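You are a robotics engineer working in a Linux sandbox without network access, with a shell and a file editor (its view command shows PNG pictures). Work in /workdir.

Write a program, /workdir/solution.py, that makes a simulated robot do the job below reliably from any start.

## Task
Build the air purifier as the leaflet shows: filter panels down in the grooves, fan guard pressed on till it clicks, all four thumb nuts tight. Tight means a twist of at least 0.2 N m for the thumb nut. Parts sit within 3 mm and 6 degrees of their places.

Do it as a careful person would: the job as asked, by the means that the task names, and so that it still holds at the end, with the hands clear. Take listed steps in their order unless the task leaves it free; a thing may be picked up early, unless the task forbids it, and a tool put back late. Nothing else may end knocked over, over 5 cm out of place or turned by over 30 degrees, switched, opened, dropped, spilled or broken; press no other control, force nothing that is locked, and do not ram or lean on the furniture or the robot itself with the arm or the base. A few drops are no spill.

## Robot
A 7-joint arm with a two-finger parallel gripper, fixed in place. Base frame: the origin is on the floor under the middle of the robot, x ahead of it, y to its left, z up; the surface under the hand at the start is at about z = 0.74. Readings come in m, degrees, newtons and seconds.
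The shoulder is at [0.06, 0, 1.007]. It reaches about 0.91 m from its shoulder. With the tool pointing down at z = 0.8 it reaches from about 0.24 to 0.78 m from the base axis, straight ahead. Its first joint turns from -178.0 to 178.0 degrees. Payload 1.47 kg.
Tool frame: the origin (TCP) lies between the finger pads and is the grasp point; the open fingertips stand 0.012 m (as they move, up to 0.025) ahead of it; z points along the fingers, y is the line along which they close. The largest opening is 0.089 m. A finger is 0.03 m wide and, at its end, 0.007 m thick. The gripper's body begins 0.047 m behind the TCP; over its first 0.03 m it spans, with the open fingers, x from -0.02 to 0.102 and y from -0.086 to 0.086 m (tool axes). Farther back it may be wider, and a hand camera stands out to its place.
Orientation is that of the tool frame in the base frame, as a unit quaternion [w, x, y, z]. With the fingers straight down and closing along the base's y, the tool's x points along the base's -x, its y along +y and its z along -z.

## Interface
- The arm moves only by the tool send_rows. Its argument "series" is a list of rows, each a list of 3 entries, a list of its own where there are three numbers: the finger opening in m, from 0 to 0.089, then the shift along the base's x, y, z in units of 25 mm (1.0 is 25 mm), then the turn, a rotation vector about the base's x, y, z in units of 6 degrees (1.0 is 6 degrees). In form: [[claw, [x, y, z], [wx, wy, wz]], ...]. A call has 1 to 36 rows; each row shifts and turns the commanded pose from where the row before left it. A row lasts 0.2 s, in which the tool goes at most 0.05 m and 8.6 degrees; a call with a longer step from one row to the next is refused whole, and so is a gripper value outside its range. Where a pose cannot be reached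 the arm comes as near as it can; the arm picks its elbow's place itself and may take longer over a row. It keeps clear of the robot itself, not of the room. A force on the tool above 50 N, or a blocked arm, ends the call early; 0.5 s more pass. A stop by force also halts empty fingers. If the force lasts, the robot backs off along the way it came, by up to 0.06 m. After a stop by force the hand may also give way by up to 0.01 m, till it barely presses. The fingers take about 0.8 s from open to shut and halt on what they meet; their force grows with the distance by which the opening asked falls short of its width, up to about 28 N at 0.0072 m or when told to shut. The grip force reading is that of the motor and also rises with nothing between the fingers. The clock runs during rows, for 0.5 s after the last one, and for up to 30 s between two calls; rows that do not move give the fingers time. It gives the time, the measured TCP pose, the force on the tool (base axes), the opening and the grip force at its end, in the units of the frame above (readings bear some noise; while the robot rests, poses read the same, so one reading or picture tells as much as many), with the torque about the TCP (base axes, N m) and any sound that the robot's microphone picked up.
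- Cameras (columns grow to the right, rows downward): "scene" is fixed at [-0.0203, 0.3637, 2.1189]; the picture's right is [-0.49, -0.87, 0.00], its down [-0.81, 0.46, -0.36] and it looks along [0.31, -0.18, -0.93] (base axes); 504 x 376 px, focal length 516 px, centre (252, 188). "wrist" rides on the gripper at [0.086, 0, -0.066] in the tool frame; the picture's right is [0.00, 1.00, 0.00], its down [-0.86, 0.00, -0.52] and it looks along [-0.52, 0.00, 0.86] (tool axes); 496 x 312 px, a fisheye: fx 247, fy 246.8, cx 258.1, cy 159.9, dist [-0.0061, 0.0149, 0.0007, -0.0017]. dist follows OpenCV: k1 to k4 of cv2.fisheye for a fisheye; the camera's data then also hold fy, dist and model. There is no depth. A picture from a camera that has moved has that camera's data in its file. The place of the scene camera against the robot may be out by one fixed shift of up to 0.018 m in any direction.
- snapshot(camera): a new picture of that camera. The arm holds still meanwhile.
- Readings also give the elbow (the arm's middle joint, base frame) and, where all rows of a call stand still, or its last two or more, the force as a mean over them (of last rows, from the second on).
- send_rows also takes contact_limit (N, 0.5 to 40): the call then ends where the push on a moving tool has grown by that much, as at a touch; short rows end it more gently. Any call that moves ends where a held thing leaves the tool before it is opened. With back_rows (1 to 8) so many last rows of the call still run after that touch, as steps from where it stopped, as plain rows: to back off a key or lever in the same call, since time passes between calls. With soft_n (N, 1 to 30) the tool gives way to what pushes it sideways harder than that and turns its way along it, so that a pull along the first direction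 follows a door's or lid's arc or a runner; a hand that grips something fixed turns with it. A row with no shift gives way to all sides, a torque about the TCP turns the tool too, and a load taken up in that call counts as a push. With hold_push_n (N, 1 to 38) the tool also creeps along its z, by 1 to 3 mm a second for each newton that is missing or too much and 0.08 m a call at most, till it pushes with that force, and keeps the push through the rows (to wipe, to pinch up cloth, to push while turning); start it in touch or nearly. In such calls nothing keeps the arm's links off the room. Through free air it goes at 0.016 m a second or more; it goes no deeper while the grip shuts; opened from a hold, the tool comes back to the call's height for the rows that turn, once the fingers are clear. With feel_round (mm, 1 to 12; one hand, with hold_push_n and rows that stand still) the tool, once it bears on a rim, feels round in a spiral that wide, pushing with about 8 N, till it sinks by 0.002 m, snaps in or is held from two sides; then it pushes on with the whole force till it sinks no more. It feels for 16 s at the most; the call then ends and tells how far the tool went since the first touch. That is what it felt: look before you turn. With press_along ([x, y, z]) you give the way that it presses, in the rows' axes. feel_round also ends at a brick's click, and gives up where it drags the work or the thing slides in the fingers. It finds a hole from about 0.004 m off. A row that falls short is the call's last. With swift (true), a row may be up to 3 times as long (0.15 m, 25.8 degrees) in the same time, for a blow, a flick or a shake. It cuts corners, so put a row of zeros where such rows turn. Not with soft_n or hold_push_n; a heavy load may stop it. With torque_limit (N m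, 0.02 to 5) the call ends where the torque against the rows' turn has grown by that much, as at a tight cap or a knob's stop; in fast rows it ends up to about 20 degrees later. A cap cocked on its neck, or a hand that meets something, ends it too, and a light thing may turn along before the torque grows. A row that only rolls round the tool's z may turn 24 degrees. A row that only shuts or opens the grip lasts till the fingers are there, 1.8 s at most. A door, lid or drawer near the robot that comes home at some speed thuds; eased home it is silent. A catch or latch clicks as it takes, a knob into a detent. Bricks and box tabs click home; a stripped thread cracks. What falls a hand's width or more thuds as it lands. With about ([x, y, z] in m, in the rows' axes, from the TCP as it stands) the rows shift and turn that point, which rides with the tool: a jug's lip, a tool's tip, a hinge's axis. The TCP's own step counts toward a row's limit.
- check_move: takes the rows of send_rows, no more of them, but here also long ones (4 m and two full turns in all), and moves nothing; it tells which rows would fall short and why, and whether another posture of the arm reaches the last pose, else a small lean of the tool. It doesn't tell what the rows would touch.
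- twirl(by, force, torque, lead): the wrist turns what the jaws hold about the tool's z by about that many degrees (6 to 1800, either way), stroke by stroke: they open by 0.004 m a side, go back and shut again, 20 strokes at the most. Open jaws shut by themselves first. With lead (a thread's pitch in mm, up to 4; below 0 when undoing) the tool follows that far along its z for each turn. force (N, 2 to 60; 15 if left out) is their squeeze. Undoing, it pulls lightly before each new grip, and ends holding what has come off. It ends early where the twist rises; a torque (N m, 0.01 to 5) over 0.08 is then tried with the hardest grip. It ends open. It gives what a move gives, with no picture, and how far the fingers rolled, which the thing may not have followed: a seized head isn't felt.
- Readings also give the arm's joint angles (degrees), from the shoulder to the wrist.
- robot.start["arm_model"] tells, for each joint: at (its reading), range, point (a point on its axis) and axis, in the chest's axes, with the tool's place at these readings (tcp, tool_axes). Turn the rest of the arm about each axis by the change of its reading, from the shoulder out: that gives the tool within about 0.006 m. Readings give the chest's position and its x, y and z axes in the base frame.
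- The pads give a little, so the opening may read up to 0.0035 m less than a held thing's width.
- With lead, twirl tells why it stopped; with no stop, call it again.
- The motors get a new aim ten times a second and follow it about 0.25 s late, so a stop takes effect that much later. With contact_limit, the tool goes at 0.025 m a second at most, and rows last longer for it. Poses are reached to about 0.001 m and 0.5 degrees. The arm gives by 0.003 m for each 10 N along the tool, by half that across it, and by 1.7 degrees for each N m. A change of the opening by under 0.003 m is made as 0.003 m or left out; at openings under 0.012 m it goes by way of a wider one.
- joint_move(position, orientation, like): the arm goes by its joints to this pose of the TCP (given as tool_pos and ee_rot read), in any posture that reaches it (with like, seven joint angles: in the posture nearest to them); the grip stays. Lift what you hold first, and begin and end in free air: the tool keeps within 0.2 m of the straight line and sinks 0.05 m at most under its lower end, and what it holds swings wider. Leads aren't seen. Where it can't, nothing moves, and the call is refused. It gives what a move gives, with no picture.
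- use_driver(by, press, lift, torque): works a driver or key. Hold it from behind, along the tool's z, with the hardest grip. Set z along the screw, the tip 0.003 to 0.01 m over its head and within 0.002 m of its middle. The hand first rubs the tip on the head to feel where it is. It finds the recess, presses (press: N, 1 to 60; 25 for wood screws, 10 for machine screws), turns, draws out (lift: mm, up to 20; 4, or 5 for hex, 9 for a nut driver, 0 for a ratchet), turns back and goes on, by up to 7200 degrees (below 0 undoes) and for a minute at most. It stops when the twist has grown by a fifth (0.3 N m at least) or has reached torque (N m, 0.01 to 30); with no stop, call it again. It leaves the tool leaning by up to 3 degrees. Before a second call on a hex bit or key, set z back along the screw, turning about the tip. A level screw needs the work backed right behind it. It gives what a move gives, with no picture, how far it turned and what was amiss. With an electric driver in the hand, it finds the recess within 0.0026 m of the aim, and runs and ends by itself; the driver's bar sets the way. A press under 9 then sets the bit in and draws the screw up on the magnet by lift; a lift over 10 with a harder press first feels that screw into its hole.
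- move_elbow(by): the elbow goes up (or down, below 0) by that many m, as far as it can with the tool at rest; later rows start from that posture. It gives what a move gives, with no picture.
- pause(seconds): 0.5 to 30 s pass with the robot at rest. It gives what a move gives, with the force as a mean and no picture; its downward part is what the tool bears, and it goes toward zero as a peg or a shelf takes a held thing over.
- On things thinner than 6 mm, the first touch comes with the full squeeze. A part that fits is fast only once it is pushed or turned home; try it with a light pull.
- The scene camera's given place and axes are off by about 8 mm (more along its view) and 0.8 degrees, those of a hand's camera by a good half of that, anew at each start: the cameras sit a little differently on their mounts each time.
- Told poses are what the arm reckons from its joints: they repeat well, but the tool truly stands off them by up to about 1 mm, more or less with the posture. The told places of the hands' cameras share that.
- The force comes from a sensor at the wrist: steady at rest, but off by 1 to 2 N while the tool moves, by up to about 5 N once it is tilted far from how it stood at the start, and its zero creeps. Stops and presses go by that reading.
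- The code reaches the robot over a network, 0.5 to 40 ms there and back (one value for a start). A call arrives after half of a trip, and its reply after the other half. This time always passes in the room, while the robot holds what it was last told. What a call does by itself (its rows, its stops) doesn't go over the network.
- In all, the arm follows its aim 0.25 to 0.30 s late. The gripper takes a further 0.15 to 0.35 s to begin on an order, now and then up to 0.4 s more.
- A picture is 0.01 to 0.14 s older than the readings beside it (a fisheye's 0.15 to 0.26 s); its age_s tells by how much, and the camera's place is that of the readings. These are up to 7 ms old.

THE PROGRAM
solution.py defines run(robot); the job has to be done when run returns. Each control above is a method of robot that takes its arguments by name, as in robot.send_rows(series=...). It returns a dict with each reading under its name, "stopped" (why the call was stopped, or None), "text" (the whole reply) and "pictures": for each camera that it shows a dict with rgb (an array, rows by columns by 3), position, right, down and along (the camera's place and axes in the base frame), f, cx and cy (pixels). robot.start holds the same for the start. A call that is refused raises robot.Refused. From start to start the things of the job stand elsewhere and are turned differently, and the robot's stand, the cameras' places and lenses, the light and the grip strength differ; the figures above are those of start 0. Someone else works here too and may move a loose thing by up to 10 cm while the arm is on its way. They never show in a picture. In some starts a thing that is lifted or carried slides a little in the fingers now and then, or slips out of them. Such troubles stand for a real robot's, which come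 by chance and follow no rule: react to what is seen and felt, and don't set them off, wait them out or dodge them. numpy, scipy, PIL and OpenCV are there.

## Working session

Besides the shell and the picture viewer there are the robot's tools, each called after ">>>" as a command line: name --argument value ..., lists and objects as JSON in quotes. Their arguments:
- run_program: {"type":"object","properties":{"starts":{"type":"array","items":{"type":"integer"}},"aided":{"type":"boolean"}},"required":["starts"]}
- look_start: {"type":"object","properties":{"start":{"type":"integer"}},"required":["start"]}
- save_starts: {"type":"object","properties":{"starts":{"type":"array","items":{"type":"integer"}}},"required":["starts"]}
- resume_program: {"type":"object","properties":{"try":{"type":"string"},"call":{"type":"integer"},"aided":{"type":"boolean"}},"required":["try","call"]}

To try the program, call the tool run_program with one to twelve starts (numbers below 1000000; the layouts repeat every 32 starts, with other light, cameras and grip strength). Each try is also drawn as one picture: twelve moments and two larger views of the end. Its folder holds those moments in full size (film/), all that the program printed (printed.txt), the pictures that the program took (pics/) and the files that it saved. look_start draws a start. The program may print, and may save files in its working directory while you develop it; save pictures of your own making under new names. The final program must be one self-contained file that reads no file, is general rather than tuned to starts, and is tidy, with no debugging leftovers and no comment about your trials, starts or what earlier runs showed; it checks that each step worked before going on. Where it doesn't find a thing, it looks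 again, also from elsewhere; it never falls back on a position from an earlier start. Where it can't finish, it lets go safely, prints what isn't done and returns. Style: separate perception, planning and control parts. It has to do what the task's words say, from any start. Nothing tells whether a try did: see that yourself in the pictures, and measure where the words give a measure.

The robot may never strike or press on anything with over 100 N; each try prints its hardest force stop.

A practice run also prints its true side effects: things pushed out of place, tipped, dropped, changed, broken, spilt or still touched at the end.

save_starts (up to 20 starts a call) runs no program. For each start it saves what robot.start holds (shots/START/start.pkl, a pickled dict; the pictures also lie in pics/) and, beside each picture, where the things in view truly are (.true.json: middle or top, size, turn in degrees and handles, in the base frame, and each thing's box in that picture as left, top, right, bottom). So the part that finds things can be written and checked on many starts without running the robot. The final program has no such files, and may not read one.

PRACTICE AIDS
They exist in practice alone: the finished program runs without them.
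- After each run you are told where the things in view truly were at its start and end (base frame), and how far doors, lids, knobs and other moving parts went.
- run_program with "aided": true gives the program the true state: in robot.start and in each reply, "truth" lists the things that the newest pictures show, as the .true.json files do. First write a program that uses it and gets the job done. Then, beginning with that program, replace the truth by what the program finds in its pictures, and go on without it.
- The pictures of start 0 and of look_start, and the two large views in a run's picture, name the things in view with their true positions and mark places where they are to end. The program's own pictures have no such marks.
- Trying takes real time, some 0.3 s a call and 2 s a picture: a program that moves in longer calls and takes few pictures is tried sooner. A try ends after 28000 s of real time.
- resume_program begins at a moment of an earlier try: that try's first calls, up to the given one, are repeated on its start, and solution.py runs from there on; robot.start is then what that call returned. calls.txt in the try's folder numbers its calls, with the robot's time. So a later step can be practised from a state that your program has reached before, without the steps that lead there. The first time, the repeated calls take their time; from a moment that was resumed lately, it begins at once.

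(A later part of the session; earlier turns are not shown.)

```bash
cd /workdir && grep -n "MISHAP" runs/024_start*/out.txt | cut -c1-160; n=$(grep -n -m1 "did not go in" runs/024_start74/out.txt | cut -d: -f1); sed -n "1,${n}p" runs/024_start74/out.txt | grep -v "  slide\|gave way" | cut -c1-190 | tail -70
```

```text
runs/024_start72/out.txt:270:MISHAP the fingers did not get round the guard
runs/024_start74/out.txt:59:MISHAP the post has slipped out of the fingers
runs/024_start74/out.txt:324:MISHAP the post did not go in
runs/024_start76/out.txt:321:MISHAP the nut has slipped out of the fingers
 height 66.51
 lowered #106 t221 z178.1 off[-0.3 -0.3 0.0] F[0.7 -0.6 -1.5] w28.1 j[39 -29 -4 -28] stopped in row 3: touch 
 lowered #109 t224 z175.6 off[-0.9 -1.3 0.0] F[-1.2 -0.3 -0.5] w28.1 j[39 -29 -4 -28] stopped in row 3: touch 
 height 64.19
 lowered #111 t227 z175.4 off[-0.3 -1.4 0.0] F[0.5 -0.9 -0.6] w28.1 j[39 -29 -4 -28] stopped in row 3: touch 
 lowered #115 t232 z170.0 off[-0.8 -1.8 0.0] F[0.5 -1.1 -0.5] w28.1 j[39 -28 -4 -28] stopped in row 5: touch 
 height 58.09
 lowered #119 t237 z162.0 off[-1.4 -2.2 0.0] F[-0.8 0.4 -0.4] w28.1 j[39 -27 -4 -28] stopped in row 7: touch 
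 height 50.29
 lowered #121 t242 z135.2 off[-1.2 -2.3 0.0] F[-0.1 -0.3 0.6] w28.1 j[39 -24 -4 -28] stopped in row 17: touch 
 height 23.43
 lowered #126 t248 z135.0 off[-0.8 -2.0 0.0] F[0.3 -0.2 0.1] w28.1 j[39 -24 -4 -29] stopped in row 4: touch 
 lowered #129 t251 z135.0 off[0.7 -1.6 0.0] F[0.3 -0.5 0.2] w28.1 j[39 -24 -4 -29] stopped in row 2: touch 
 lowered #134 t257 z135.1 off[0.1 -0.8 0.0] F[-0.1 -0.5 0.5] w28.1 j[39 -24 -4 -28] stopped in row 3: touch 
 lowered #138 t262 z134.8 off[0.2 -2.1 0.0] F[0.1 -0.8 0.1] w28.1 j[39 -24 -3 -28] stopped in row 3: touch 
 height 23.27
 lowered #143 t268 z135.0 off[-0.5 -2.9 0.0] F[0.1 -0.8 0.2] w28.1 j[39 -24 -4 -28] stopped in row 3: touch 
 lowered #146 t271 z134.9 off[1.0 -2.2 0.0] F[0.4 -0.5 0.7] w28.1 j[38 -25 -3 -28] stopped in row 3: touch 
 lowered #149 t275 z134.9 off[-0.3 -1.7 0.0] F[0.3 -0.7 0.4] w28.1 j[38 -25 -3 -28] stopped in row 3: touch 
 lowered #155 t283 z134.6 off[0.3 0.1 0.0] F[0.2 -0.8 0.1] w28.1 j[38 -25 -3 -28] stopped in row 3: touch 
 height 23.11
 lowered #161 t291 z134.8 off[1.9 -0.6 0.0] F[0.2 -1.1 0.1] w28.1 j[38 -25 -3 -28] stopped in row 3: touch 
 lowered #164 t295 z134.7 off[0.3 0.4 0.0] F[-0.3 -0.7 0.7] w28.1 j[38 -25 -3 -28] stopped in row 3: touch 
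 lowered #167 t298 z134.8 off[0.8 -1.1 0.0] F[-0.2 -0.8 0.3] w28.1 j[38 -25 -3 -28] stopped in row 3: touch 
 lowered #171 t304 z134.7 off[2.1 0.2 0.0] F[-0.4 -0.7 0.3] w28.1 j[38 -25 -3 -29] stopped in row 3: touch 
 lowered #174 t307 z134.7 off[0.5 -0.9 0.0] F[-0.2 -0.8 0.3] w28.1 j[38 -25 -3 -29] stopped in row 2: touch 
 lowered #177 t310 z134.7 off[2.5 0.1 0.0] F[0.1 -0.7 -0.4] w28.1 j[38 -25 -3 -29] stopped in row 3: touch 
 lowered #180 t314 z134.8 off[0.7 0.5 0.0] F[0.2 -0.8 0.1] w28.1 j[38 -24 -3 -28] stopped in row 3: touch 
 lowered #183 t317 z134.8 off[0.8 0.6 0.0] F[-0.1 -1.1 0.4] w28.1 j[38 -24 -3 -28] stopped in row 2: touch 
 height 23.11
 lowered #187 t322 z134.8 off[-0.0 0.0 0.0] F[0.1 -0.7 1.0] w28.1 j[38 -25 -3 -28] stopped in row 2: touch 
 lowered #190 t326 z134.8 off[-0.0 0.0 0.0] F[0.3 -0.2 0.5] w28.1 j[38 -25 -3 -29] stopped in row 3: touch 
 lowered #193 t329 z134.8 off[-0.0 0.1 0.0] F[-0.1 -0.7 1.1] w28.1 j[38 -25 -3 -29] stopped in row 3: touch 
 lowered #196 t333 z134.8 off[0.1 0.2 0.0] F[0.6 -0.1 0.0] w28.1 j[38 -25 -3 -30] stopped in row 3: touch 
 lowered #199 t336 z134.8 off[-0.0 0.2 0.0] F[0.3 -0.4 0.0] w28.1 j[38 -25 -3 -29] stopped in row 3: touch 
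 lowered #202 t340 z134.6 off[-0.1 -0.1 0.0] F[0.3 -1.0 0.8] w28.1 j[38 -25 -3 -29] stopped in row 2: touch 
 lowered #205 t343 z134.6 off[-0.2 0.0 0.0] F[0.0 -0.6 0.3] w28.1 j[38 -25 -3 -28] stopped in row 3: touch 
 height 22.90
 lowered #208 t346 z134.8 off[-0.2 -0.1 0.0] F[0.2 -0.8 -0.1] w28.1 j[38 -25 -2 -28] stopped in row 2: touch 
 lowered #211 t350 z134.7 off[-0.2 0.1 0.0] F[0.3 -0.4 0.3] w28.1 j[38 -25 -3 -28] stopped in row 2: touch 
 lowered #214 t353 z134.7 off[0.2 -0.1 0.0] F[0.1 -0.4 -0.1] w28.1 j[38 -24 -3 -28] stopped in row 2: touch 
 lowered #217 t357 z134.8 off[0.5 0.0 0.0] F[0.1 -0.8 -0.2] w28.1 j[38 -25 -3 -29] stopped in row 3: touch 
 lowered #220 t360 z134.9 off[-0.0 0.7 0.0] F[0.1 -0.9 0.2] w28.1 j[38 -25 -3 -30] stopped in row 3: touch 
 lowered #223 t364 z134.9 off[0.2 0.6 0.0] F[0.3 -0.6 0.4] w28.1 j[38 -25 -3 -29] stopped in row 3: touch 
 lowered #226 t368 z134.7 off[0.1 0.0 0.0] F[0.1 -0.4 -0.2] w28.1 j[38 -25 -3 -29] stopped in row 3: touch 
 lowered #229 t371 z134.8 off[0.3 0.1 0.0] F[0.2 -0.6 0.2] w28.1 j[38 -25 -2 -28] stopped in row 2: touch 
 height 23.11
 lowered #232 t375 z134.9 off[0.4 0.2 0.0] F[0.5 -0.3 0.5] w28.1 j[37 -25 -2 -29] stopped in row 2: touch 
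 lowered #235 t378 z134.7 off[0.1 -0.2 0.0] F[0.2 -0.7 0.3] w28.1 j[37 -25 -2 -28] stopped in row 3: touch 
 lowered #238 t382 z134.7 off[-0.2 0.2 0.0] F[0.3 -0.4 0.5] w28.1 j[37 -25 -2 -29] stopped in row 3: touch 
 lowered #241 t385 z134.8 off[0.0 -0.0 0.0] F[0.2 -0.6 0.1] w28.1 j[38 -24 -2 -29] stopped in row 2: touch 
 lowered #244 t389 z134.9 off[0.1 -0.1 0.0] F[0.4 -0.9 0.8] w28.1 j[38 -25 -2 -29] stopped in row 2: touch 
 lowered #247 t393 z135.0 off[-0.1 0.3 0.0] F[0.0 -0.6 0.1] w28.1 j[37 -25 -2 -29] stopped in row 3: touch 
 lowered #250 t396 z134.8 off[0.1 0.3 0.0] F[0.1 -0.8 0.3] w28.1 j[37 -25 -2 -29] stopped in row 2: touch 
 lowered #253 t400 z134.9 off[-0.0 0.1 0.0] F[0.3 -0.4 0.2] w28.1 j[37 -25 -2 -29] stopped in row 3: touch 
 height 23.24
 lowered #256 t403 z134.8 off[-0.0 0.1 0.0] F[0.1 -0.9 0.4] w28.1 j[37 -25 -2 -29] stopped in row 2: touch 
 lowered #259 t407 z134.7 off[0.3 0.1 0.0] F[0.1 -0.6 0.2] w28.1 j[37 -25 -2 -29] stopped in row 3: touch 
 lowered #262 t411 z134.8 off[0.0 -0.1 0.0] F[0.0 -1.0 0.4] w28.1 j[37 -25 -2 -29] stopped in row 2: touch 
 lowered #265 t414 z134.6 off[0.2 0.1 0.0] F[0.1 -0.4 0.7] w28.1 j[37 -25 -2 -29] stopped in row 3: touch 
 lowered #268 t418 z134.8 off[-0.1 0.1 0.0] F[0.2 -0.7 0.4] w28.1 j[37 -25 -2 -29] stopped in row 2: touch 
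 lowered #271 t421 z134.7 off[0.1 0.2 0.0] F[0.0 -0.8 1.1] w28.1 j[37 -25 -2 -29] stopped in row 3: touch 
 lowered #274 t425 z134.6 off[-0.0 0.0 0.0] F[0.1 -0.7 0.0] w28.1 j[37 -25 -2 -29] stopped in row 3: touch 
 lowered #277 t428 z134.8 off[0.0 0.0 0.0] F[0.6 -1.2 0.6] w28.1 j[37 -25 -2 -29] stopped in row 3: touch 
 height 23.10
 lowered #280 t432 z134.8 off[-0.0 -0.2 0.0] F[-0.3 -0.7 0.4] w28.1 j[37 -25 -2 -29] stopped in row 3: touch 
 lowered #283 t436 z134.7 off[-0.2 -0.2 0.0] F[0.2 -1.2 0.3] w28.1 j[37 -25 -2 -29] stopped in row 2: touch 
 lowered #286 t439 z134.8 off[-0.1 -0.0 0.0] F[-0.3 -1.0 0.3] w28.1 j[37 -25 -2 -29] stopped in row 2: touch 
 lowered #289 t443 z134.8 off[0.3 0.0 0.0] F[-0.3 -1.0 0.5] w28.1 j[37 -25 -2 -29] stopped in row 3: touch 
MISHAP the post did not go in
```

```bash
cd /workdir && sed -n "40,112p" runs/024_start74/out.txt | cut -c1-190; sed -n "324,365p" runs/024_start74/out.txt | cut -c1-190
```

```text
    post 0.55 0.93 [616.5 533.3 740.0]
    post 0.55 0.90 [656.3 385.6 740.0]
    post 0.55 0.90 [390.0 578.1 740.0]
    post 0.49 0.83 [641.7 625.2 740.0]
    nut 0.65 0.91 [622.2 128.9 740.0]
    nut 0.51 0.79 [622.4 -303.0 740.0]
    nut 0.48 0.35 [858.9 -439.4 740.0]
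    nut 0.42 0.79 [614.2 -160.5 740.0]
    nut 0.38 0.94 [322.4 -115.4 740.0]
found [('base', '0.5 -0.0 -0.3 y'), ('leaflet', ''), ('deck', '0.6 -0.9 -0.4 y'), ('guard', '1.5 -0.7 -0.7 y'), ('panel', '0.5 -0.4 0.4 ya'), ('panel', '0.3 -0.4 0.4 ya'), ('panel', '0.7 -0.
STEP post 36
post 0.60 [390.0 578.1 740.0] tilt 0.00 lean [-0.0 0.0 0.0]
 go #38 t86 z129.3 off[0.2 -0.1 0.2] F[0.4 0.0 -0.1] w43.6 j[70 46 -16 -4]  
  confirm post 0.89 94 [-0.2 -0.0 0.0 0.0 -0.0 0.6] vs truth -0.2 0.0 0.1 yaw -0.1 tilt 0.0/0
 down #41 t90 z86.3 off[-0.1 -0.2 -0.5] F[0.7 -0.3 0.2] w43.6 j[70 48 -15 -5]  
  confirm post 0.87 89 [-0.7 -0.5 0.0 0.0 -0.0 -0.1] vs truth -0.9 -0.5 0.1 yaw -0.2 tilt 0.0/0
 shut #43 t91 z86.6 off[0.0 -0.2 -0.2] F[0.6 -0.4 0.3] w28.1 j[70 48 -15 -5]  
  hold [0.0 0.6 -0.2 -0.1 0.0 -0.0] vs truth -0.6 -0.7 0.1 yaw -0.2 tilt 0.1/0
 go #44 t94 z135.0 off[0.0 0.0 0.0] F[0.3 -0.6 -0.3] w0.0 j[71 32 -19 -11] stopped in row 8: the held thing left the tool 
MISHAP the post has slipped out of the fingers
 go #45 t99 z290.1 off[0.0 0.0 0.0] F[0.4 -0.3 -0.0] w0.0 j[70 13 -3 -90]  
 go #48 t104 z289.8 off[0.5 -0.3 -0.1] F[0.4 -0.1 0.1] w88.4 j[61 26 -10 -93]  
 go #50 t110 z289.9 off[0.4 -0.1 -0.1] F[0.3 -0.4 0.0] w88.4 j[82 29 -35 80]  
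 go #52 t112 z289.7 off[0.2 -0.3 -0.2] F[0.4 -0.5 -0.1] w88.4 j[81 17 -43 81]  
  confirm deck 0.79 128 [4.1 -0.7 -0.0 0.0 0.0 -0.2] vs truth 4.7 -1.6 -0.4 yaw -0.2 tilt 0.0/0
  confirm guard 0.94 218 [-1.6 1.5 -0.0 0.0 0.0 0.0] vs truth -0.1 0.8 -0.7 yaw 0.0 tilt 0.0/0
  confirm panel 0.92 268 [-0.1 0.1 0.0 -0.0 0.0 -0.2] vs truth 0.4 -0.3 0.4 yaw -0.0 tilt 0.0/0
  confirm panel 0.99 245 [0.2 0.0 0.0 0.0 0.0 -0.1] vs truth 0.5 -0.4 0.4 yaw -0.2 tilt 0.0/0
  confirm panel 0.84 325 [-0.4 -0.1 -0.0 0.0 0.0 -0.1] vs truth 0.3 -0.3 0.4 yaw -0.1 tilt 0.0/0
  confirm panel 0.72 277 [0.0 -0.0 -0.0 -0.0 0.0 0.1] vs truth 0.5 -0.4 0.4 yaw 0.0 tilt 0.0/0
  confirm fan 0.87 203 [0.0 -0.1 0.0 -0.0 -0.0 0.0] vs truth 0.6 -1.2 0.6 yaw 0.0 tilt 0.0/0
  confirm post 0.89 321 [0.1 -0.1 0.0 -0.0 -0.0 -0.1] vs truth 0.6 0.2 0.1 yaw 0.0 tilt 0.0/0
  confirm post 0.78 141 [-0.5 -0.2 -0.0 0.0 -0.0 1.2] vs truth -0.2 -0.6 0.1 yaw 1.7 tilt 0.0/0
  confirm post 0.91 194 [-0.3 -0.1 -0.0 -0.0 0.0 0.6] vs truth 0.4 0.1 0.0 yaw 0.1 tilt 0.0/0
  confirm nut 0.73 103 [-0.9 0.5 -0.0 -0.0 -0.0 0.0] vs truth -0.7 0.3 0.0 yaw 0.0 tilt 0.0/0
  confirm nut 0.60 131 [0.1 2.7 -0.0 -0.0 0.0 0.0] vs truth 0.5 2.4 0.0 yaw 0.0 tilt 0.0/0
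  confirm nut 0.00 0 [0.0 0.0 0.0 -0.0 0.0 -0.0] vs truth 0.4 0.0 0.0 yaw 0.0 tilt 0.0/0
  confirm nut 0.00 0 [0.0 0.0 0.0 -0.0 -0.0 0.0] vs truth 0.2 -0.5 0.0 yaw 0.0 tilt 0.0/0
    post 0.56 0.87 [396.7 534.7 740.0]
STEP post 53
 elbow #54 t118 z199.4 off[-0.1 0.2 0.1] F[0.5 -0.3 -0.1] w88.4 j[84 39 -39 116]  
   now #55 t119 z199.5 off[-0.2 0.2 0.2] F[0.4 0.0 0.2] w88.4 j[63 33 -8 127]  
 go #55 t119 z199.5 off[-0.2 0.2 0.2] F[0.4 0.0 0.2] w88.4 j[63 33 -8 127]  
 go #57 t123 z199.3 off[-0.1 0.0 0.0] F[0.4 -0.1 -0.0] w88.4 j[53 33 6 47]  
 go #59 t127 z199.0 off[-0.2 -0.0 -0.2] F[0.5 -0.1 0.1] w88.4 j[42 35 21 -37]  
 elbow #61 t130 z199.4 off[0.0 0.3 0.1] F[0.4 -0.3 0.2] w88.4 j[33 38 36 -117]  
   now #62 t131 z199.3 off[0.0 0.3 0.0] F[0.5 -0.4 0.1] w88.4 j[40 36 26 -121]  
 go #62 t131 z199.3 off[0.0 0.3 0.0] F[0.5 -0.4 0.1] w88.4 j[40 36 26 -121]  
    anyhow post True 0 0.82 430 [396.6 534.7 785.2] vs truth 0.6 -0.3 0.2 yaw 0.2 tilt 0.0/0
    anyhow post True 0 0.82 429 [396.6 534.7 785.2] vs truth 0.6 -0.3 0.2 yaw 0.2 tilt 0.0/0
    anyhow post True 0 0.82 430 [396.6 534.7 785.2] vs truth 0.6 -0.3 0.2 yaw 0.2 tilt 0.0/0
    anyhow post True 0 0.10 26 [393.7 536.9 753.8] vs truth -2.3 1.9 -31.2 yaw -0.9 tilt 90.0/0
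    anyhow post True 0 0.11 28 [393.0 537.8 753.7] vs truth -3.0 2.8 -31.3 yaw -0.1 tilt 90.0/0
    anyhow post True 0 0.13 35 [400.2 533.1 753.9] vs truth 4.2 -1.9 -31.1 yaw 1.5 tilt 90.0/0
    anyhow post True 0 0.15 40 [399.2 533.3 753.8] vs truth 3.2 -1.7 -31.2 yaw 3.6 tilt 90.0/0
    anyhow post True 0 0.11 32 [386.3 541.2 753.9] vs truth -9.7 6.2 -31.1 yaw -1.8 tilt 90.0/0
    anyhow post True 0 0.14 40 [387.0 546.2 754.0] vs truth -9.0 11.2 -31.0 yaw -14.4 tilt 90.0/0
    anyhow post True 0 0.19 50 [402.2 535.6 753.7] vs truth 6.2 0.6 -31.3 yaw 20.4 tilt 90.0/0
    anyhow post True 0 0.15 41 [374.0 548.8 753.7] vs truth -22.0 13.8 -31.3 yaw -0.9 tilt 90.0/0
    anyhow post True 0 0.13 36 [406.9 531.5 753.7] vs truth 10.9 -3.5 -31.3 yaw 5.2 tilt 90.0/0
    anyhow post True 0 0.29 101 [417.8 514.9 753.9] vs truth 21.8 -20.1 -31.1 yaw -16.7 tilt 90.0/0
    anyhow post True 0 0.30 87 [393.5 508.1 753.8] vs truth -2.5 -26.9 -31.2 yaw 27.8 tilt 90.0/0
    anyhow post True 0 0.13 36 [406.9 547.8 753.8] vs truth 10.9 12.8 -31.2 yaw -16.1 tilt 90.0/0
    anyhow post True 0 0.33 92 [387.1 508.7 753.7] vs truth -8.9 -26.3 -31.3 yaw 11.6 tilt 90.0/0
    anyhow post True 0 0.34 102 [392.5 507.1 754.1] vs truth -3.5 -27.9 -30.9 yaw 19.7 tilt 90.0/0
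    anyhow post True 0 0.33 77 [403.8 436.8 795.4] vs truth 7.8 -98.2 10.4 yaw 26.5 tilt 0.0/0
    anyhow post True 0 0.26 63 [402.6 443.2 796.1] vs truth 6.6 -91.8 11.1 yaw 23.2 tilt 0.0/0
    anyhow post True 0 0.25 59 [399.0 440.6 795.4] vs truth 3.0 -94.4 10.4 yaw -9.7 tilt 0.0/0
    anyhow post True 0 0.30 79 [405.6 446.6 795.6] vs truth 9.6 -88.4 10.6 yaw 2.1 tilt 0.0/0
    anyhow post True 0 0.26 57 [405.6 434.3 795.3] vs truth 9.6 -100.7 10.3 yaw -22.2 tilt 0.0/0
    anyhow post True 0 0.26 61 [405.0 444.2 795.3] vs truth 9.0 -90.8 10.3 yaw -3.0 tilt 0.0/0
    anyhow post True 0 0.25 33 [485.3 440.6 795.5] vs truth 89.3 -94.4 10.5 yaw 25.6 tilt 0.0/0
    anyhow post False 0 0.81 425 [396.7 534.7 785.2] vs truth 0.7 -0.3 0.2 yaw 0.2 tilt 0.1/0
MISHAP the post did not go in
 go #293 t457 z111.9 off[-0.3 -0.3 -0.1] F[0.1 -0.7 -0.2] w28.1 j[26 9 -9 -33]  
  held 5 0.49 61 [-0.1 0.1 -10.4 0.0 0.0 0.0] vs truth 0.5 -1.6 12.7 yaw 0.4 tilt 0.8/0
 put down #296 t460 z109.7 off[0.4 -0.5 0.0] F[0.3 -1.0 0.3] w28.1 j[26 10 -9 -33] stopped in row 7: touch 
 go #299 t469 z290.3 off[-0.0 -0.0 0.2] F[-0.2 -0.9 0.1] w44.5 j[45 -24 2 -91]  
 go #302 t474 z289.8 off[0.2 -0.1 -0.2] F[0.2 -0.8 0.3] w88.7 j[35 -1 -6 -90]  
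 go #304 t480 z289.7 off[-0.1 0.1 -0.2] F[-0.1 -1.0 0.3] w88.7 j[34 0 0 90]  
 go #306 t483 z290.1 off[0.0 -0.2 0.1] F[-0.3 -0.8 0.1] w88.7 j[29 -24 -11 94]  
  assembly 0.88 1077 0.09 [-0.2 0.0 0.0 -0.0 -0.0 -0.1] vs truth 0.4 -0.2 -0.2 yaw -0.1 tilt 0.0/0
  assembly 0.88 1077 0.09 [-0.2 0.0 0.0 -0.0 -0.0 -2.1] vs truth 0.4 -0.2 -0.2 yaw -0.1 tilt 0.0/0
  assembly 0.31 645 0.38 [-0.6 -26.5 -0.0 0.0 0.0 -2.4] vs truth 108.0 -239.8 -0.3 yaw 29.6 tilt 0.0/0
  assembly 0.14 728 0.42 [17.0 1.3 -0.0 0.0 -0.0 11.9] vs truth 173.6 -217.9 -0.3 yaw 37.9 tilt 0.0/0
  assembly 0.19 492 0.58 [-5.5 13.6 0.0 -0.0 0.0 -1.2] vs truth -220.8 223.3 -0.2 yaw 24.8 tilt 0.0/0
  assembly 0.34 641 0.41 [-6.5 20.8 -0.0 0.0 -0.0 -2.1] vs truth 108.2 -240.4 -0.3 yaw 29.9 tilt 0.0/0
  confirm deck 0.72 536 [-4.0 0.3 0.0 -0.0 -0.0 0.2] vs truth 0.7 -1.3 -0.4 yaw -0.0 tilt 0.0/0
  confirm guard 0.98 142 [0.5 -0.6 -0.0 0.0 -0.0 -0.0] vs truth 0.4 0.2 -0.7 yaw 0.0 tilt 0.0/0
  confirm panel 0.97 273 [0.5 -0.3 0.0 0.0 0.0 -0.1] vs truth 0.9 -0.6 0.4 yaw -0.2 tilt 0.0/0
  confirm panel 1.00 171 [0.0 0.0 0.0 0.0 -0.0 -0.1] vs truth 0.6 -0.4 0.4 yaw -0.3 tilt 0.0/0
  confirm panel 0.82 289 [0.3 0.1 0.0 -0.0 -0.0 -0.1] vs truth 0.7 -0.2 0.4 yaw -0.2 tilt 0.0/0
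  confirm panel 0.84 298 [0.1 0.1 0.0 0.0 0.0 -0.0] vs truth 0.6 -0.2 0.4 yaw 0.0 tilt 0.0/0
  confirm fan 0.99 313 [0.1 0.4 0.0 0.0 -0.0 -0.0] vs truth 0.7 -0.8 0.7 yaw 0.0 tilt 0.0/0
  confirm post 0.87 171 [0.4 0.1 -0.0 0.0 0.0 -0.9] vs truth 1.0 0.3 0.1 yaw -0.9 tilt 0.0/0
  confirm post 0.79 70 [1.2 0.8 0.0 -0.0 0.0 -0.3] vs truth 1.7 1.0 0.0 yaw -0.3 tilt 0.0/0
  confirm nut 0.86 209 [0.7 -0.3 0.0 -0.0 -0.0 0.0] vs truth 0.0 -0.0 0.0 yaw 0.0 tilt 0.0/0
  confirm nut 0.73 149 [0.1 -2.2 -0.0 -0.0 0.0 0.0] vs truth 0.6 0.2 0.0 yaw 0.0 tilt 0.0/0
  confirm nut 0.60 128 [-0.2 -0.7 0.0 -0.0 -0.0 -0.0] vs truth 0.2 -0.7 0.0 yaw 0.0 tilt 0.0/0
  confirm nut 0.65 141 [-0.5 -0.1 0.0 -0.0 -0.0 0.0] vs truth -0.3 -0.6 0.0 yaw 0.0 tilt 0.0/0
  confirm post 0.87 376 [1.2 0.7 0.0 0.0 0.0 0.3] vs truth 0.2 -0.3 0.1 yaw 0.5 tilt 0.0/0
STEP post 307
 go #308 t490 z199.0 off[0.1 0.2 -0.2] F[0.0 -0.6 -0.1] w88.7 j[26 5 -8 129]  
 go #310 t493 z199.8 off[-0.1 0.2 0.4] F[-0.1 -1.1 -0.3] w88.7 j[22 5 -4 45]  
 go #312 t497 z199.6 off[0.0 -0.1 0.2] F[0.0 -1.0 0.1] w88.7 j[17 5 0 -45]  
 go #314 t501 z199.7 off[0.1 0.0 0.2] F[-0.4 -1.0 0.2] w88.7 j[13 5 4 -129]  
    anyhow post True 0 0.84 429 [526.1 150.8 785.2] vs truth 0.1 -0.2 0.2 yaw 0.6 tilt 0.0/0
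    anyhow post True 0 0.84 429 [526.1 150.8 785.3] vs truth 0.1 -0.2 0.3 yaw 0.6 tilt 0.0/0
    anyhow post True 0 0.27 73 [524.8 151.0 754.1] vs truth -1.2 -0.0 -30.9 yaw 5.2 tilt 90.0/0
    anyhow post True 0 0.27 76 [524.3 150.6 753.7] vs truth -1.7 -0.4 -31.3 yaw 8.4 tilt 90.0/0
    anyhow post True 0 0.27 76 [524.4 150.8 753.7] vs truth -1.6 -0.2 -31.3 yaw 8.4 tilt 90.0/0
    anyhow post True 0 0.21 49 [524.2 142.9 753.6] vs truth -1.8 -8.1 -31.4 yaw 14.5 tilt 90.0/0
    anyhow post True 0 0.22 56 [528.0 148.1 753.6] vs truth 2.0 -2.9 -31.4 yaw 4.6 tilt 90.0/0
    anyhow post True 0 0.27 76 [519.9 144.7 753.8] vs truth -6.1 -6.3 -31.2 yaw 8.3 tilt 90.0/0
    anyhow post True 0 0.34 87 [518.2 156.5 754.0] vs truth -7.8 5.5 -31.0 yaw 5.7 tilt 90.0/0
```

```bash
cd /workdir && sed -n "112,175p" runs/024_start74/out.txt | grep -v anyhow | cut -c1-170
```

```text
 examined post 1 [396.6 534.7 785.2] vs truth 0.6 -0.3 0.2 yaw 0.2 tilt 0.0/0
post 0.60 [396.6 534.7 740.2] tilt 0.00 lean [0.0 -0.0 0.0]
 go #65 t147 z129.2 off[0.2 -0.2 -0.0] F[0.4 -0.2 0.2] w43.6 j[55 36 3 -1]  
  confirm post 0.81 95 [-0.2 0.2 0.0 0.0 -0.0 -0.5] vs truth 0.4 -0.2 0.2 yaw -0.3 tilt 0.0/0
 down #68 t151 z87.3 off[0.3 0.2 0.4] F[0.4 -0.2 0.3] w43.6 j[55 40 3 0]  
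  confirm post 0.84 89 [-0.1 -0.4 0.0 -0.0 -0.0 -0.1] vs truth 0.3 -0.5 0.2 yaw -0.4 tilt 0.0/0
 shut #70 t153 z87.5 off[0.3 0.3 0.6] F[0.6 -0.5 0.2] w28.1 j[55 40 3 0]  
  hold [0.8 -0.0 0.6 0.0 0.3 0.0] vs truth 0.5 -0.6 0.2 yaw -0.3 tilt 0.2/0
 go #71 t158 z243.1 off[0.3 0.0 -0.2] F[0.5 -0.6 -0.3] w28.1 j[42 -4 1 -19]  
  held 1 0.93 74 [-0.2 0.1 0.1 0.0 0.0 0.0] vs truth 0.1 -0.4 0.2 yaw -0.2 tilt 0.2/0
  assembly 0.98 173 0.21 [-0.1 -0.4 0.1 -0.0 0.0 0.3] vs truth 0.4 -0.4 -0.2 yaw 0.0 tilt 0.0/0
  held 1 0.92 74 [-0.1 0.1 0.0 0.0 0.0 0.0] vs truth 0.5 -0.5 0.7 yaw -0.2 tilt 0.2/0
 lowered #77 t174 z112.5 off[0.1 0.5 0.0] F[0.4 -0.1 0.9] w28.1 j[41 5 2 -19] stopped in row 23: touch 
  held 1 0.83 66 [0.1 0.0 -0.0 0.0 -0.0 -0.0] vs truth 0.5 0.4 0.4 yaw 0.3 tilt 0.2/0
 height 0.26
  assembly 0.87 264 0.12 [-0.1 0.3 0.5 -0.0 -0.0 -0.2] vs truth 0.3 -0.1 0.2 yaw -0.1 tilt 0.0/0
  sits post 0.84 91 [0.0 0.1 0.1 -0.0 -0.0 0.2] vs truth 0.1 0.4 0.6 yaw 0.1 tilt 0.0/0
STEP post 81
STEP post 81
post 0.87 [655.8 385.4 740.0] tilt 0.00 lean [0.6 -5.0 0.0]
 go #82 t182 z130.6 off[0.0 -0.2 0.2] F[0.6 -0.6 -0.3] w43.9 j[36 52 -5 25]  
  confirm post 0.81 96 [-0.1 0.2 0.0 -0.0 -0.0 -1.3] vs truth -0.4 -0.4 0.1 yaw 0.4 tilt 0.0/0
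 down #85 t186 z87.0 off[-0.5 -0.2 -0.1] F[0.5 -0.5 0.0] w43.9 j[36 54 -5 27]  
  confirm post 0.79 96 [0.1 -0.3 0.0 -0.0 -0.0 0.3] vs truth -0.3 -0.8 0.1 yaw 0.7 tilt 0.0/0
 shut #87 t188 z87.1 off[-0.5 -0.2 -0.0] F[0.5 -0.5 -0.0] w28.1 j[36 54 -5 27]  
  hold [-0.6 0.0 -0.0 0.0 0.1 0.0] vs truth -0.3 -0.5 0.1 yaw 0.6 tilt 0.1/0
 go #88 t196 z244.5 off[-0.3 -0.1 0.6] F[0.2 -0.6 2.0] w28.1 j[40 -33 -4 -27]  
  held 5 0.30 61 [0.0 0.0 0.0 -0.0 -0.0 -0.0] vs truth 1.0 -2.2 23.7 yaw -0.9 tilt 0.2/3
  assembly 0.92 190 0.18 [0.3 -0.2 -0.2 -0.0 -0.0 0.1] vs truth 0.6 -0.2 -0.4 yaw 0.0 tilt 0.0/0
  held 5 0.34 60 [0.0 0.0 0.0 0.0 0.0 0.0] vs truth 0.8 -1.4 23.5 yaw 0.1 tilt 0.4/2
 lowered #93 t200 z221.3 off[0.8 -0.6 0.0] F[0.5 -0.9 0.3] w28.1 j[39 -32 -4 -28] stopped in row 5: touch 
 height 109.40
  slide [0.4 -1.9 3.2] #95 t202 z221.6 off[0.4 -0.5 1.2] F[1.5 -2.7 2.7] w28.1 j[39 -32 -4 -28]  
  slide [1.6 0.1 2.7] #96 t204 z221.3 off[1.0 -0.0 0.9] F[2.7 -0.7 2.1] w28.1 j[39 -33 -4 -28]  
  slide [0.8 -0.8 3.6] #97 t206 z221.3 off[-0.6 -0.2 0.9] F[1.9 -1.6 3.1] w28.1 j[39 -32 -4 -28]  
  slide [2.1 -2.1 3.2] #98 t208 z221.2 off[0.7 -0.0 0.8] F[3.2 -2.9 2.6] w28.1 j[39 -32 -4 -27]  
```

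```bash
cd /workdir && sed -n "262,300p" runs/024_start72/out.txt | grep -v anyhow | cut -c1-190; grep -h "  held" runs/024_*/out.txt | awk '{print $2}' | sort | uniq -c; grep "  held [2-5]" runs/024_*/out.txt | cut -c1-150 | awk '$4<0.6' | head -30
```

```text
  sits fan 0.74 65 [0.6 0.2 -0.2 -0.0 0.0 0.0] vs truth -0.8 -0.6 0.3 yaw 0.0 tilt 0.0/0
STEP fan 244
STEP guard 244
guard 0.00 [337.4 162.5 740.0] tilt 0.00 lean [-0.0 0.0 0.0]
 go #246 t479 z89.6 off[-0.0 -0.4 0.0] F[0.3 0.0 -0.2] w44.8 j[42 -14 -12 3]  
  confirm guard 0.43 121 [-3.5 -1.0 0.0 0.0 -0.0 0.0] vs truth -3.2 -1.5 -0.7 yaw 0.0 tilt 0.0/0
 down #249 t482 z64.8 off[-0.2 0.4 -0.4] F[0.3 0.0 0.1] w44.8 j[42 -10 -12 3]  
  confirm guard 0.33 118 [0.3 -0.2 -0.0 -0.0 -0.0 -0.0] vs truth -2.8 -1.7 -0.7 yaw 0.0 tilt 0.0/0
MISHAP the fingers did not get round the guard
 go #252 t489 z289.7 off[0.1 0.1 -0.2] F[0.2 -0.2 0.0] w44.8 j[13 -35 0 89]  
 go #255 t494 z290.2 off[0.2 0.1 0.1] F[0.1 0.3 0.2] w88.8 j[22 -19 9 87]  
 go #257 t500 z290.5 off[-0.3 -0.2 0.3] F[0.2 -0.1 0.1] w88.8 j[45 -20 -15 -84]  
 go #259 t502 z290.3 off[0.1 0.5 0.2] F[0.2 -0.0 0.2] w88.8 j[56 -35 -6 -85]  
  confirm guard 0.76 291 [3.0 1.2 -0.0 -0.0 0.0 0.0] vs truth -0.2 -0.3 -0.7 yaw 0.0 tilt 0.0/0
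  confirm nut 0.85 222 [-0.0 0.2 0.0 -0.0 0.0 0.0] vs truth 0.3 0.6 0.0 yaw 0.0 tilt 0.0/0
  confirm nut 0.80 204 [-0.4 0.2 -0.0 0.0 -0.0 0.0] vs truth -0.3 0.7 -0.0 yaw 0.0 tilt 0.0/0
  confirm nut 0.73 203 [-0.7 0.4 -0.0 0.0 -0.0 -0.0] vs truth -0.4 0.7 -0.0 yaw 0.0 tilt 0.0/0
  confirm nut 0.69 216 [-0.1 0.1 -0.0 0.0 -0.0 0.0] vs truth -0.8 0.7 -0.0 yaw 0.0 tilt 0.0/0
STEP guard 260
 go #261 t506 z189.6 off[-0.0 0.2 -0.1] F[0.3 -0.0 0.0] w88.8 j[55 -29 -23 -118]  
 go #263 t510 z189.6 off[-0.3 -0.1 -0.2] F[0.1 -0.1 0.2] w88.8 j[39 -27 -9 -41]  
 go #265 t513 z189.6 off[-0.1 0.0 -0.2] F[0.2 -0.1 0.1] w88.8 j[22 -27 7 41]  
 go #267 t517 z189.7 off[0.1 0.2 -0.1] F[0.2 -0.1 0.0] w88.8 j[6 -29 22 119]  
    402 1
     11 2
      8 3
      4 4
    174 5
runs/024_start65/out.txt:  held 5 0.50 60 [0.2 -0.2 -5.6 0.0 0.0 0.0] vs truth -1.1 0.6 -2.9 yaw 0.2 tilt 0.1/0
runs/024_start67/out.txt:  held 5 0.49 57 [0.1 0.0 -0.7 -0.0 -0.0 -0.0] vs truth -0.7 0.1 -0.5 yaw 0.1 tilt 0.3/0
runs/024_start67/out.txt:  held 5 0.44 63 [0.0 0.0 0.0 0.0 0.0 0.0] vs truth -1.5 -0.1 -0.1 yaw 0.0 tilt 0.4/0
runs/024_start68/out.txt:  held 4 0.59 27 [0.1 -0.1 1.7 0.0 -0.0 0.0] vs truth -1.6 0.2 0.5 yaw 0.3 tilt 0.1/0
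runs/024_start69/out.txt:  held 5 0.57 17 [0.0 0.1 -0.1 0.0 -0.0 -0.0] vs truth -0.3 0.3 0.6 yaw 0.3 tilt 0.2/0
runs/024_start70/out.txt:  held 5 0.51 54 [0.0 0.1 -0.6 0.0 -0.0 -0.0] vs truth -1.3 -1.0 -0.1 yaw 0.2 tilt 0.3/0
runs/024_start70/out.txt:  held 5 0.54 54 [0.1 0.1 0.1 0.0 -0.0 -0.0] vs truth -1.1 -1.1 0.2 yaw 0.2 tilt 0.3/0
runs/024_start74/out.txt:  held 5 0.30 61 [0.0 0.0 0.0 -0.0 -0.0 -0.0] vs truth 1.0 -2.2 23.7 yaw -0.9 tilt 0.2/3
runs/024_start74/out.txt:  held 5 0.34 60 [0.0 0.0 0.0 0.0 0.0 0.0] vs truth 0.8 -1.4 23.5 yaw 0.1 tilt 0.4/2
runs/024_start74/out.txt:  held 5 0.49 61 [-0.1 0.1 -10.4 0.0 0.0 0.0] vs truth 0.5 -1.6 12.7 yaw 0.4 tilt 0.8/0
runs/024_start76/out.txt:  held 5 0.54 51 [0.1 -0.0 -3.2 -0.0 -0.0 0.0] vs truth -2.2 1.0 -3.1 yaw 0.1 tilt 0.2/1
```

```bash
cd /workdir && cat src/35_fit.py src/42_fallen.py; cat exp/drop.py exp/cfg.py
```

```text
# How far a pose may be from its guess, along and about two level axes and the upright one (m, radians).
ON_TABLE = np.array([0.05, 0.05, 1e-5, 1e-5, 1e-5, 0.5])
NEAR_BY = np.array([0.004, 0.004, 0.0003, 1e-5, 1e-5, 0.05])
UP_OR_DOWN = np.array([0.0001, 0.0001, 0.005, 1e-5, 1e-5, 1e-5])
AT_REST = np.array([0.02, 0.02, 0.0003, 1e-5, 1e-5, 0.5])
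ANYHOW = np.array([0.01, 0.01, 0.01, 0.3, 0.3, 0.3])
MOUNT_SPREAD = np.array([0.005, 0.005, 0.008, 0.01, 0.01, 0.01])
PIXEL_NOISE = 0.6


class Sighting:
    """The edges found for one part in one view, each a line on which a model point should lie."""

    def __init__(self, view, part, others, reach):
        self.view, self.part = view, part
        points, pixels, normals, look = visible_edges(view, part, others)
        offsets, found = find_edges(view, pixels, normals, look, reach)
        self.expected = int((found | (look != CREASE)).sum())
        self.points = apply(inverse(part.pose), points[found])
        self.normals = normals[found]
        self.targets = pixels[found] + offsets[found, None] * self.normals

    def errors(self):
        return ((self.view.project(apply(self.part.pose, self.points)) - self.targets) * self.normals).sum(1)

    def linearised(self, pivot):
        """The errors in pixels, and their slopes by a motion about the pivot and by the camera's mount."""
        into, points = inverse(self.view.camera), apply(self.part.pose, self.points)
        local = apply(into, points)
        pixels = self.view.pixels(local)
        slope = np.column_stack([((self.view.pixels(local + 1e-6 * axis) - pixels) * self.normals).sum(1) * 1e6
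                                 for axis in np.eye(3)])
        outer = slope @ into[:3, :3]
        outer = outer * (self.part.kind != "hand")
        slopes = np.hstack([outer, np.cross(points - pivot, outer), -slope, -np.cross(local, slope)])
        return ((pixels - self.targets) * self.normals).sum(1), slopes


def robust_weights(errors, scale):
    return np.maximum(1 - (errors / scale) ** 2, 0) ** 2 / PIXEL_NOISE ** 2


class Fit:
    """Moves some parts as one body, and the camera's mount if given, till the models lie on the pictures' edges.

    The fingers, which ride with the camera, fix the mount at the distance of a held part.
    agreement is the share of the expected edges that then lie where the models have them;
    doubt is how loosely those edges fix the body's place on the table (m).
    """

    def __init__(self, body, views, others=(), reaches=(6, 4, 2, 2), spread=ON_TABLE, about=None, mount=None):
        scene = [*body, *(other for other in others if other not in body)]
        about = pose(body[0].position) if about is None else about
        axes = block_diag(about[:3, :3], about[:3, :3], np.eye(6))
        stiffness = axes @ np.diag(np.r_[spread, MOUNT_SPREAD if mount else np.full(6, 1e-7)] ** -2.0) @ axes.T
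        axis = body[0].pose[:3, 2]
        if body[0].kind in ROUND and (abs(axis[2]) > 0.99 or spread[3] > 0.01):
            stiffness[3:6, 3:6] += 1e10 * np.outer(axis, axis)
        pivot, moved = about[:3, 3], np.zeros(12)
        for reach in reaches:
            sightings = [Sighting(view, part, scene, reach) for part in body for view in views]
            fingers = [Sighting(view, view.carried[0], (), reach) for view in views if mount and reach <= 8]
            for scale in (1.5 * reach, reach, max(0.7 * reach, 1.2)):
                normal, gradient = stiffness.copy(), stiffness @ moved
                for errors, slopes in (sighting.linearised(pivot) for sighting in sightings + fingers if len(sighting.points)):
                    weighted = slopes * robust_weights(errors, scale)[:, None]
                    normal += weighted.T @ slopes
                    gradient += weighted.T @ errors
                change = -np.linalg.solve(normal, gradient)
                motion = pose(pivot + change[:3], turn(change[3:6])) @ pose(-pivot)
                pivot, moved = pivot + change[:3], moved + change
                for part in body:
                    part.pose = motion @ part.pose
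                if mount:
                    mount.error = mount.error @ pose(change[6:9], turn(change[9:]))
        self.agreeing = sum(int((np.abs(sighting.errors()) < 1.2).sum()) for sighting in sightings)
        self.expected = sum(sighting.expected for sighting in sightings)
        self.agreement = self.agreeing / max(self.expected, 12)
        variances = np.diag(np.linalg.inv(normal[np.ix_([0, 1, 5], [0, 1, 5])]))
        self.doubt = float(np.sqrt(variances @ (1, 1, body[0].shape.radius ** 2)))


# ======================================================================================
# Perception: finding a part that has fallen, however it lies
# ======================================================================================

THICKNESS = {"post": 0.05, "panel": 0.03, "deck": 0.2, "fan": 0.1, "guard": 0.125, "nut": 0.038}      # at the most


def skin(kind):
    """Points on a part's main body that have its colour, from its middle, and their normals times their areas."""
    shape, rows = SHAPES[kind], []
    if kind in ROUND:
        radius, z0, z1 = shape.tubes[0, 3:]
        for out, share in product(map(heading, range(0, 360, 24)), (0.25, 0.75)):
            rows.append([radius * out + (z0 + share * (z1 - z0)) * EZ, out * np.pi * radius * (z1 - z0) / 15])
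            rows += [[radius * share ** 0.5 * out + z * EZ, way * np.pi * radius ** 2 / 30] for z, way in ((z0, -EZ), (z1, EZ))]
    else:
        low, high = shape.boxes[0] if kind == "deck" else shape.extent
        for axis, (end, sign) in product(range(3), ((low, -1), (high, 1))):
            counts = np.where(np.arange(3) == axis, 1, np.ceil((high - low) / (0.022 if kind == "deck" else 0.011)))
            cell = (high - low) / counts
            for index in np.ndindex(*counts.astype(int)):
                point = np.where(np.arange(3) == axis, end, low + (np.array(index) + 0.5) * cell)
                hole = kind == "deck" and np.hypot(*point[:2]) < 0.05
                if not hole and not (kind == "panel" and axis == 1):
                    rows.append([point, sign * np.eye(3)[axis] * cell.prod() / cell[axis]])
    points, normals = np.array(rows).transpose(1, 0, 2)
    return (points - shape.middle).astype(np.float32), normals.astype(np.float32)


def beside(view, parts):
    """The pixels that show neither the hand nor any of the parts."""
    return cv2.resize(depth_map(view, view.carried + parts), tuple(view.size), interpolation=cv2.INTER_NEAREST) > 8


class Hunt:
    """Searches for the poses in which a part would cover most of what has its colour and is not explained yet.

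    A guess is a rotation and the place of the part's middle. One that rests lies on a level top; others lie anyhow.
    """

    def __init__(self, atlas, kind, table):
        self.atlas, self.kind, self.shape, self.table = atlas, kind, SHAPES[kind], table
        self.points, self.normals = skin(kind)
        self.random = np.random.default_rng(len(atlas.known))
        alike = [part for part in atlas.known if part.shape.look == self.shape.look or part.kind == "leaflet"]
        self.evidence = []
        for view, classes in zip(atlas.views, atlas.classes):
            free, colour = beside(view, alike), classes[..., self.shape.look]
            if self.shape.look == DARK:      # a dark face that mirrors a lamp looks white
                colour = np.minimum(colour + classes[..., WHITE] * beside(view, atlas.known), 1)
            size = int(THICKNESS[kind] * view.focal[0] / max(view.camera[2, 3] - TABLE - 0.1, 0.1))
            self.evidence.append((cv2.morphologyEx(colour * free, cv2.MORPH_TOPHAT, np.ones((size, size))) - 0.4) * free)

    def support(self, middles):
        """The height of the table, or of the base's plate, the deck or the rack's board, under each of the points."""
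        heights = np.full(len(middles), TABLE)
        for plate in (part for part in self.atlas.known if part.kind in ("base", "deck", "rack")):
            over = (np.abs(apply(inverse(plate.pose), middles)[:, :2]) < plate.shape.high[0, :2] + MM).all(1)
            heights[over] = np.maximum(heights[over], plate.position[2] + plate.shape.high[0, 2] + 0.5 * MM)
        return heights

    def grounded(self, rotations, middles, rests):
        below = (rotations[:, 2] @ (self.shape.hull - self.shape.middle).T).min(1)
        z = self.support(middles) - below if rests else np.maximum(middles[:, 2], TABLE - below)
        return np.column_stack([middles[:, :2], z])

    def scores(self, rotations, middles):
        """The solid angle of the evidence that each guess covers, less that of what speaks against it."""
        rotations, total = rotations.astype(np.float32).transpose(0, 2, 1), 0.0
        points, normals = self.points @ rotations + middles[:, None].astype(np.float32), self.normals @ rotations
        for view, evidence, depth in zip(self.atlas.views, self.evidence, self.atlas.depths):
            rays = points - view.camera[:3, 3]
            distance, pixels = np.linalg.norm(rays, axis=2), view.project(points)
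            seen = view.shows(pixels) & (view.read(depth, pixels / 2) > distance - 0.01)
            total += (np.maximum(-(rays * normals).sum(2), 0) / distance ** 3 * seen * view.read(evidence, pixels)).sum(1)
        return total

    def first_guesses(self, rests, count):
        """Guesses that each put some point of the part on the line of sight through a piece of evidence."""
        eyes, rays = [], []
        for view, evidence in zip(self.atlas.views, self.evidence):
            rays.append(view.rays(np.argwhere(evidence > 0.2)[:, ::-1].astype(float)))
            eyes.append(np.tile(view.camera[:3, 3], (len(rays[-1]), 1)))
        eyes, rays = np.vstack([*eyes, EZ]), np.vstack([*rays, -EZ])
        chosen = self.random.choice(np.flatnonzero(rays[:, 2] < -0.3), count)
        tilts = np.array(RESTING.get(self.kind, [(0, 0)]))
        angles = np.column_stack([self.random.choice(tilts, count), self.random.uniform(0, 360, count)])
        rotations = (Rotation.from_euler("xyz", angles, degrees=True) if rests else Rotation.random(count, self.random)).as_matrix()
        offsets = np.einsum("nij,nj->ni", rotations, self.random.choice(self.points, count))
        middles = self.grounded(rotations, np.zeros((count, 3)), False)
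        middles[:, 2] += self.random.choice([0, 0, 0, RACK, PLATE_TOP, DECK_TOP] if rests else np.linspace(0, 0.4, 20) ** 2, count)
        reach = (middles[:, 2] + offsets[:, 2] - eyes[chosen, 2]) / rays[chosen, 2]
        middles = self.grounded(rotations, eyes[chosen] + reach[:, None] * rays[chosen] - offsets, rests)
        inside = ((middles[:, :2] > self.atlas.low) & (middles[:, :2] < self.atlas.high)).all(1)
        inside &= np.array([within(self.table, middle) > -0.02 for middle in middles])
        return rotations[inside], middles[inside]

    def clashes(self, part):
        """Whether the part would lie within one that is known."""
        core = apply(part.pose, self.shape.middle + 0.5 * self.points)
        return any(other.shape.contains(apply(inverse(other.pose), core)).mean() > 0.25 for other in self.atlas.known)

    def guesses(self, rests, chains=48, tries=24):
        """The best first guesses, a few at each place, each improved by smaller and smaller random steps."""
        rotations, middles = self.first_guesses(rests, 6000)
        kept = []
        for index in np.argsort(-self.scores(rotations, middles)) if len(middles) else ():
            if len(kept) < chains and (np.linalg.norm(middles[kept] - middles[index], axis=1) < self.shape.radius).sum() < 8:
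                kept.append(index)
        rotations, middles, scores = rotations[kept], middles[kept], []
        for size in np.geomspace(0.3, 0.02, 12) if kept else ():
            steps = self.random.normal(0, size, (len(kept), tries, 6)) * (1, 1, 1, not rests, not rests, 1)
            steps[:, 0] = 0
            steps = steps.reshape(-1, 6)
            rotations = turn(steps[:, 3:]) @ np.repeat(rotations, tries, 0)
            middles = self.grounded(rotations, np.repeat(middles, tries, 0) + 0.5 * self.shape.radius * steps[:, :3], rests)
            scores = self.scores(rotations, middles)
            best = scores.reshape(-1, tries).argmax(1) + tries * np.arange(len(kept))
            rotations, middles, scores = rotations[best], middles[best], scores[best]
        return [Part(self.kind, pose(middles[k], rotations[k]) @ pose(-self.shape.middle))
                for k in np.argsort(scores)[::-1] if scores[k] > 0]


def same_pose(part, other, tolerance):
    """Whether two parts are of a kind and fill the same room."""
    if part.kind != other.kind:
        return False
    if part.kind in ROUND:
        return np.abs(apply(part.pose, (0 * EZ, 0.016 * EZ)) - apply(other.pose, (0 * EZ, 0.016 * EZ))).max() < tolerance
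    return np.linalg.norm(part.corners[:, None] - other.corners, axis=2).min(1).max() < tolerance


def find_anyhow(atlas, kind, table, least, given=()):
    """Parts of the kind in any pose, checked by their edges; the surest first. Given poses are tried as well."""
    hunt, merits = Hunt(atlas, kind, table), {}
    for rests in (True, False):
        tried = []
        for part in [Part(kind, matrix) for matrix in given] + hunt.guesses(rests):
            if len(tried) < 28 and not any(same_pose(part, other, 0.003) for other in tried) and not hunt.clashes(part):
                tried.append(part.at(part.pose))
                fit = Fit([part], nearest_views(atlas.views, part, 4), atlas.known, (5, 3, 2, 2),
                          AT_REST if rests else ANYHOW, pose(part.middle))
                trace("    anyhow", kind, rests, 0, fit.agreement, fit.agreeing, part.middle * 1000, versus(part))  #dbg
                if fit.agreement > least and fit.agreeing > 40 and not hunt.clashes(part):
                    merits[part] = fit.agreeing * fit.agreement ** 2 * (1.25 if rests else 1)
    found = []
    for part in sorted(merits, key=merits.get, reverse=True):
        if all(np.linalg.norm(part.middle - other.middle) > part.shape.radius for other in found):
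            found.append(part)
    return found
_PLAN={}
_binit2=Builder.__init__
def _bi2(s,robot):
    _binit2(s,robot); g=np.random.default_rng(int(s.arm.reading['pictures']['wrist']['rgb'].sum())%100000); _PLAN['g']=g
    for k,(n,p) in DROPS.items(): _PLAN[k]=[g.random()<p for _ in range(n)]
Builder.__init__=_bi2
_pick=Builder.pick
def _pk(s,part,grasp):
    _pick(s,part,grasp); q=_PLAN.get(part.kind); s.todrop=bool(q and not part.doubtful and q.pop(0))
Builder.pick=_pk
_travel=Arm.travel
def _tv(a,path):
    b=_B[0] if _B else None
    if b and b.load and b.todrop:
        b.todrop=False; poses=[step for p,q in zip(path,path[1:]) for step in line(p,q,0.03,8.3)]
        k=max(1,int(len(poses)*_PLAN['g'].uniform(0.15,1))); a.follow(poses[:k],rest=1); trace('FORCED DROP',b.load.part.kind,k,len(poses),b.load.at(a.tool).position*1000)
        a.grip(b.load.grasp.width+0.014); a.grip(0.0); a.regain_track()
        if a.width>0.5*b.load.grasp.width: trace('still held'); return _travel(a,[a.aim]+poses[k:])
        return None
    return _travel(a,path)
Arm.travel=_tv
DROPS=dict(post=(2,1),nut=(3,1),deck=(1,.5),fan=(1,.6),guard=(1,.6))
```

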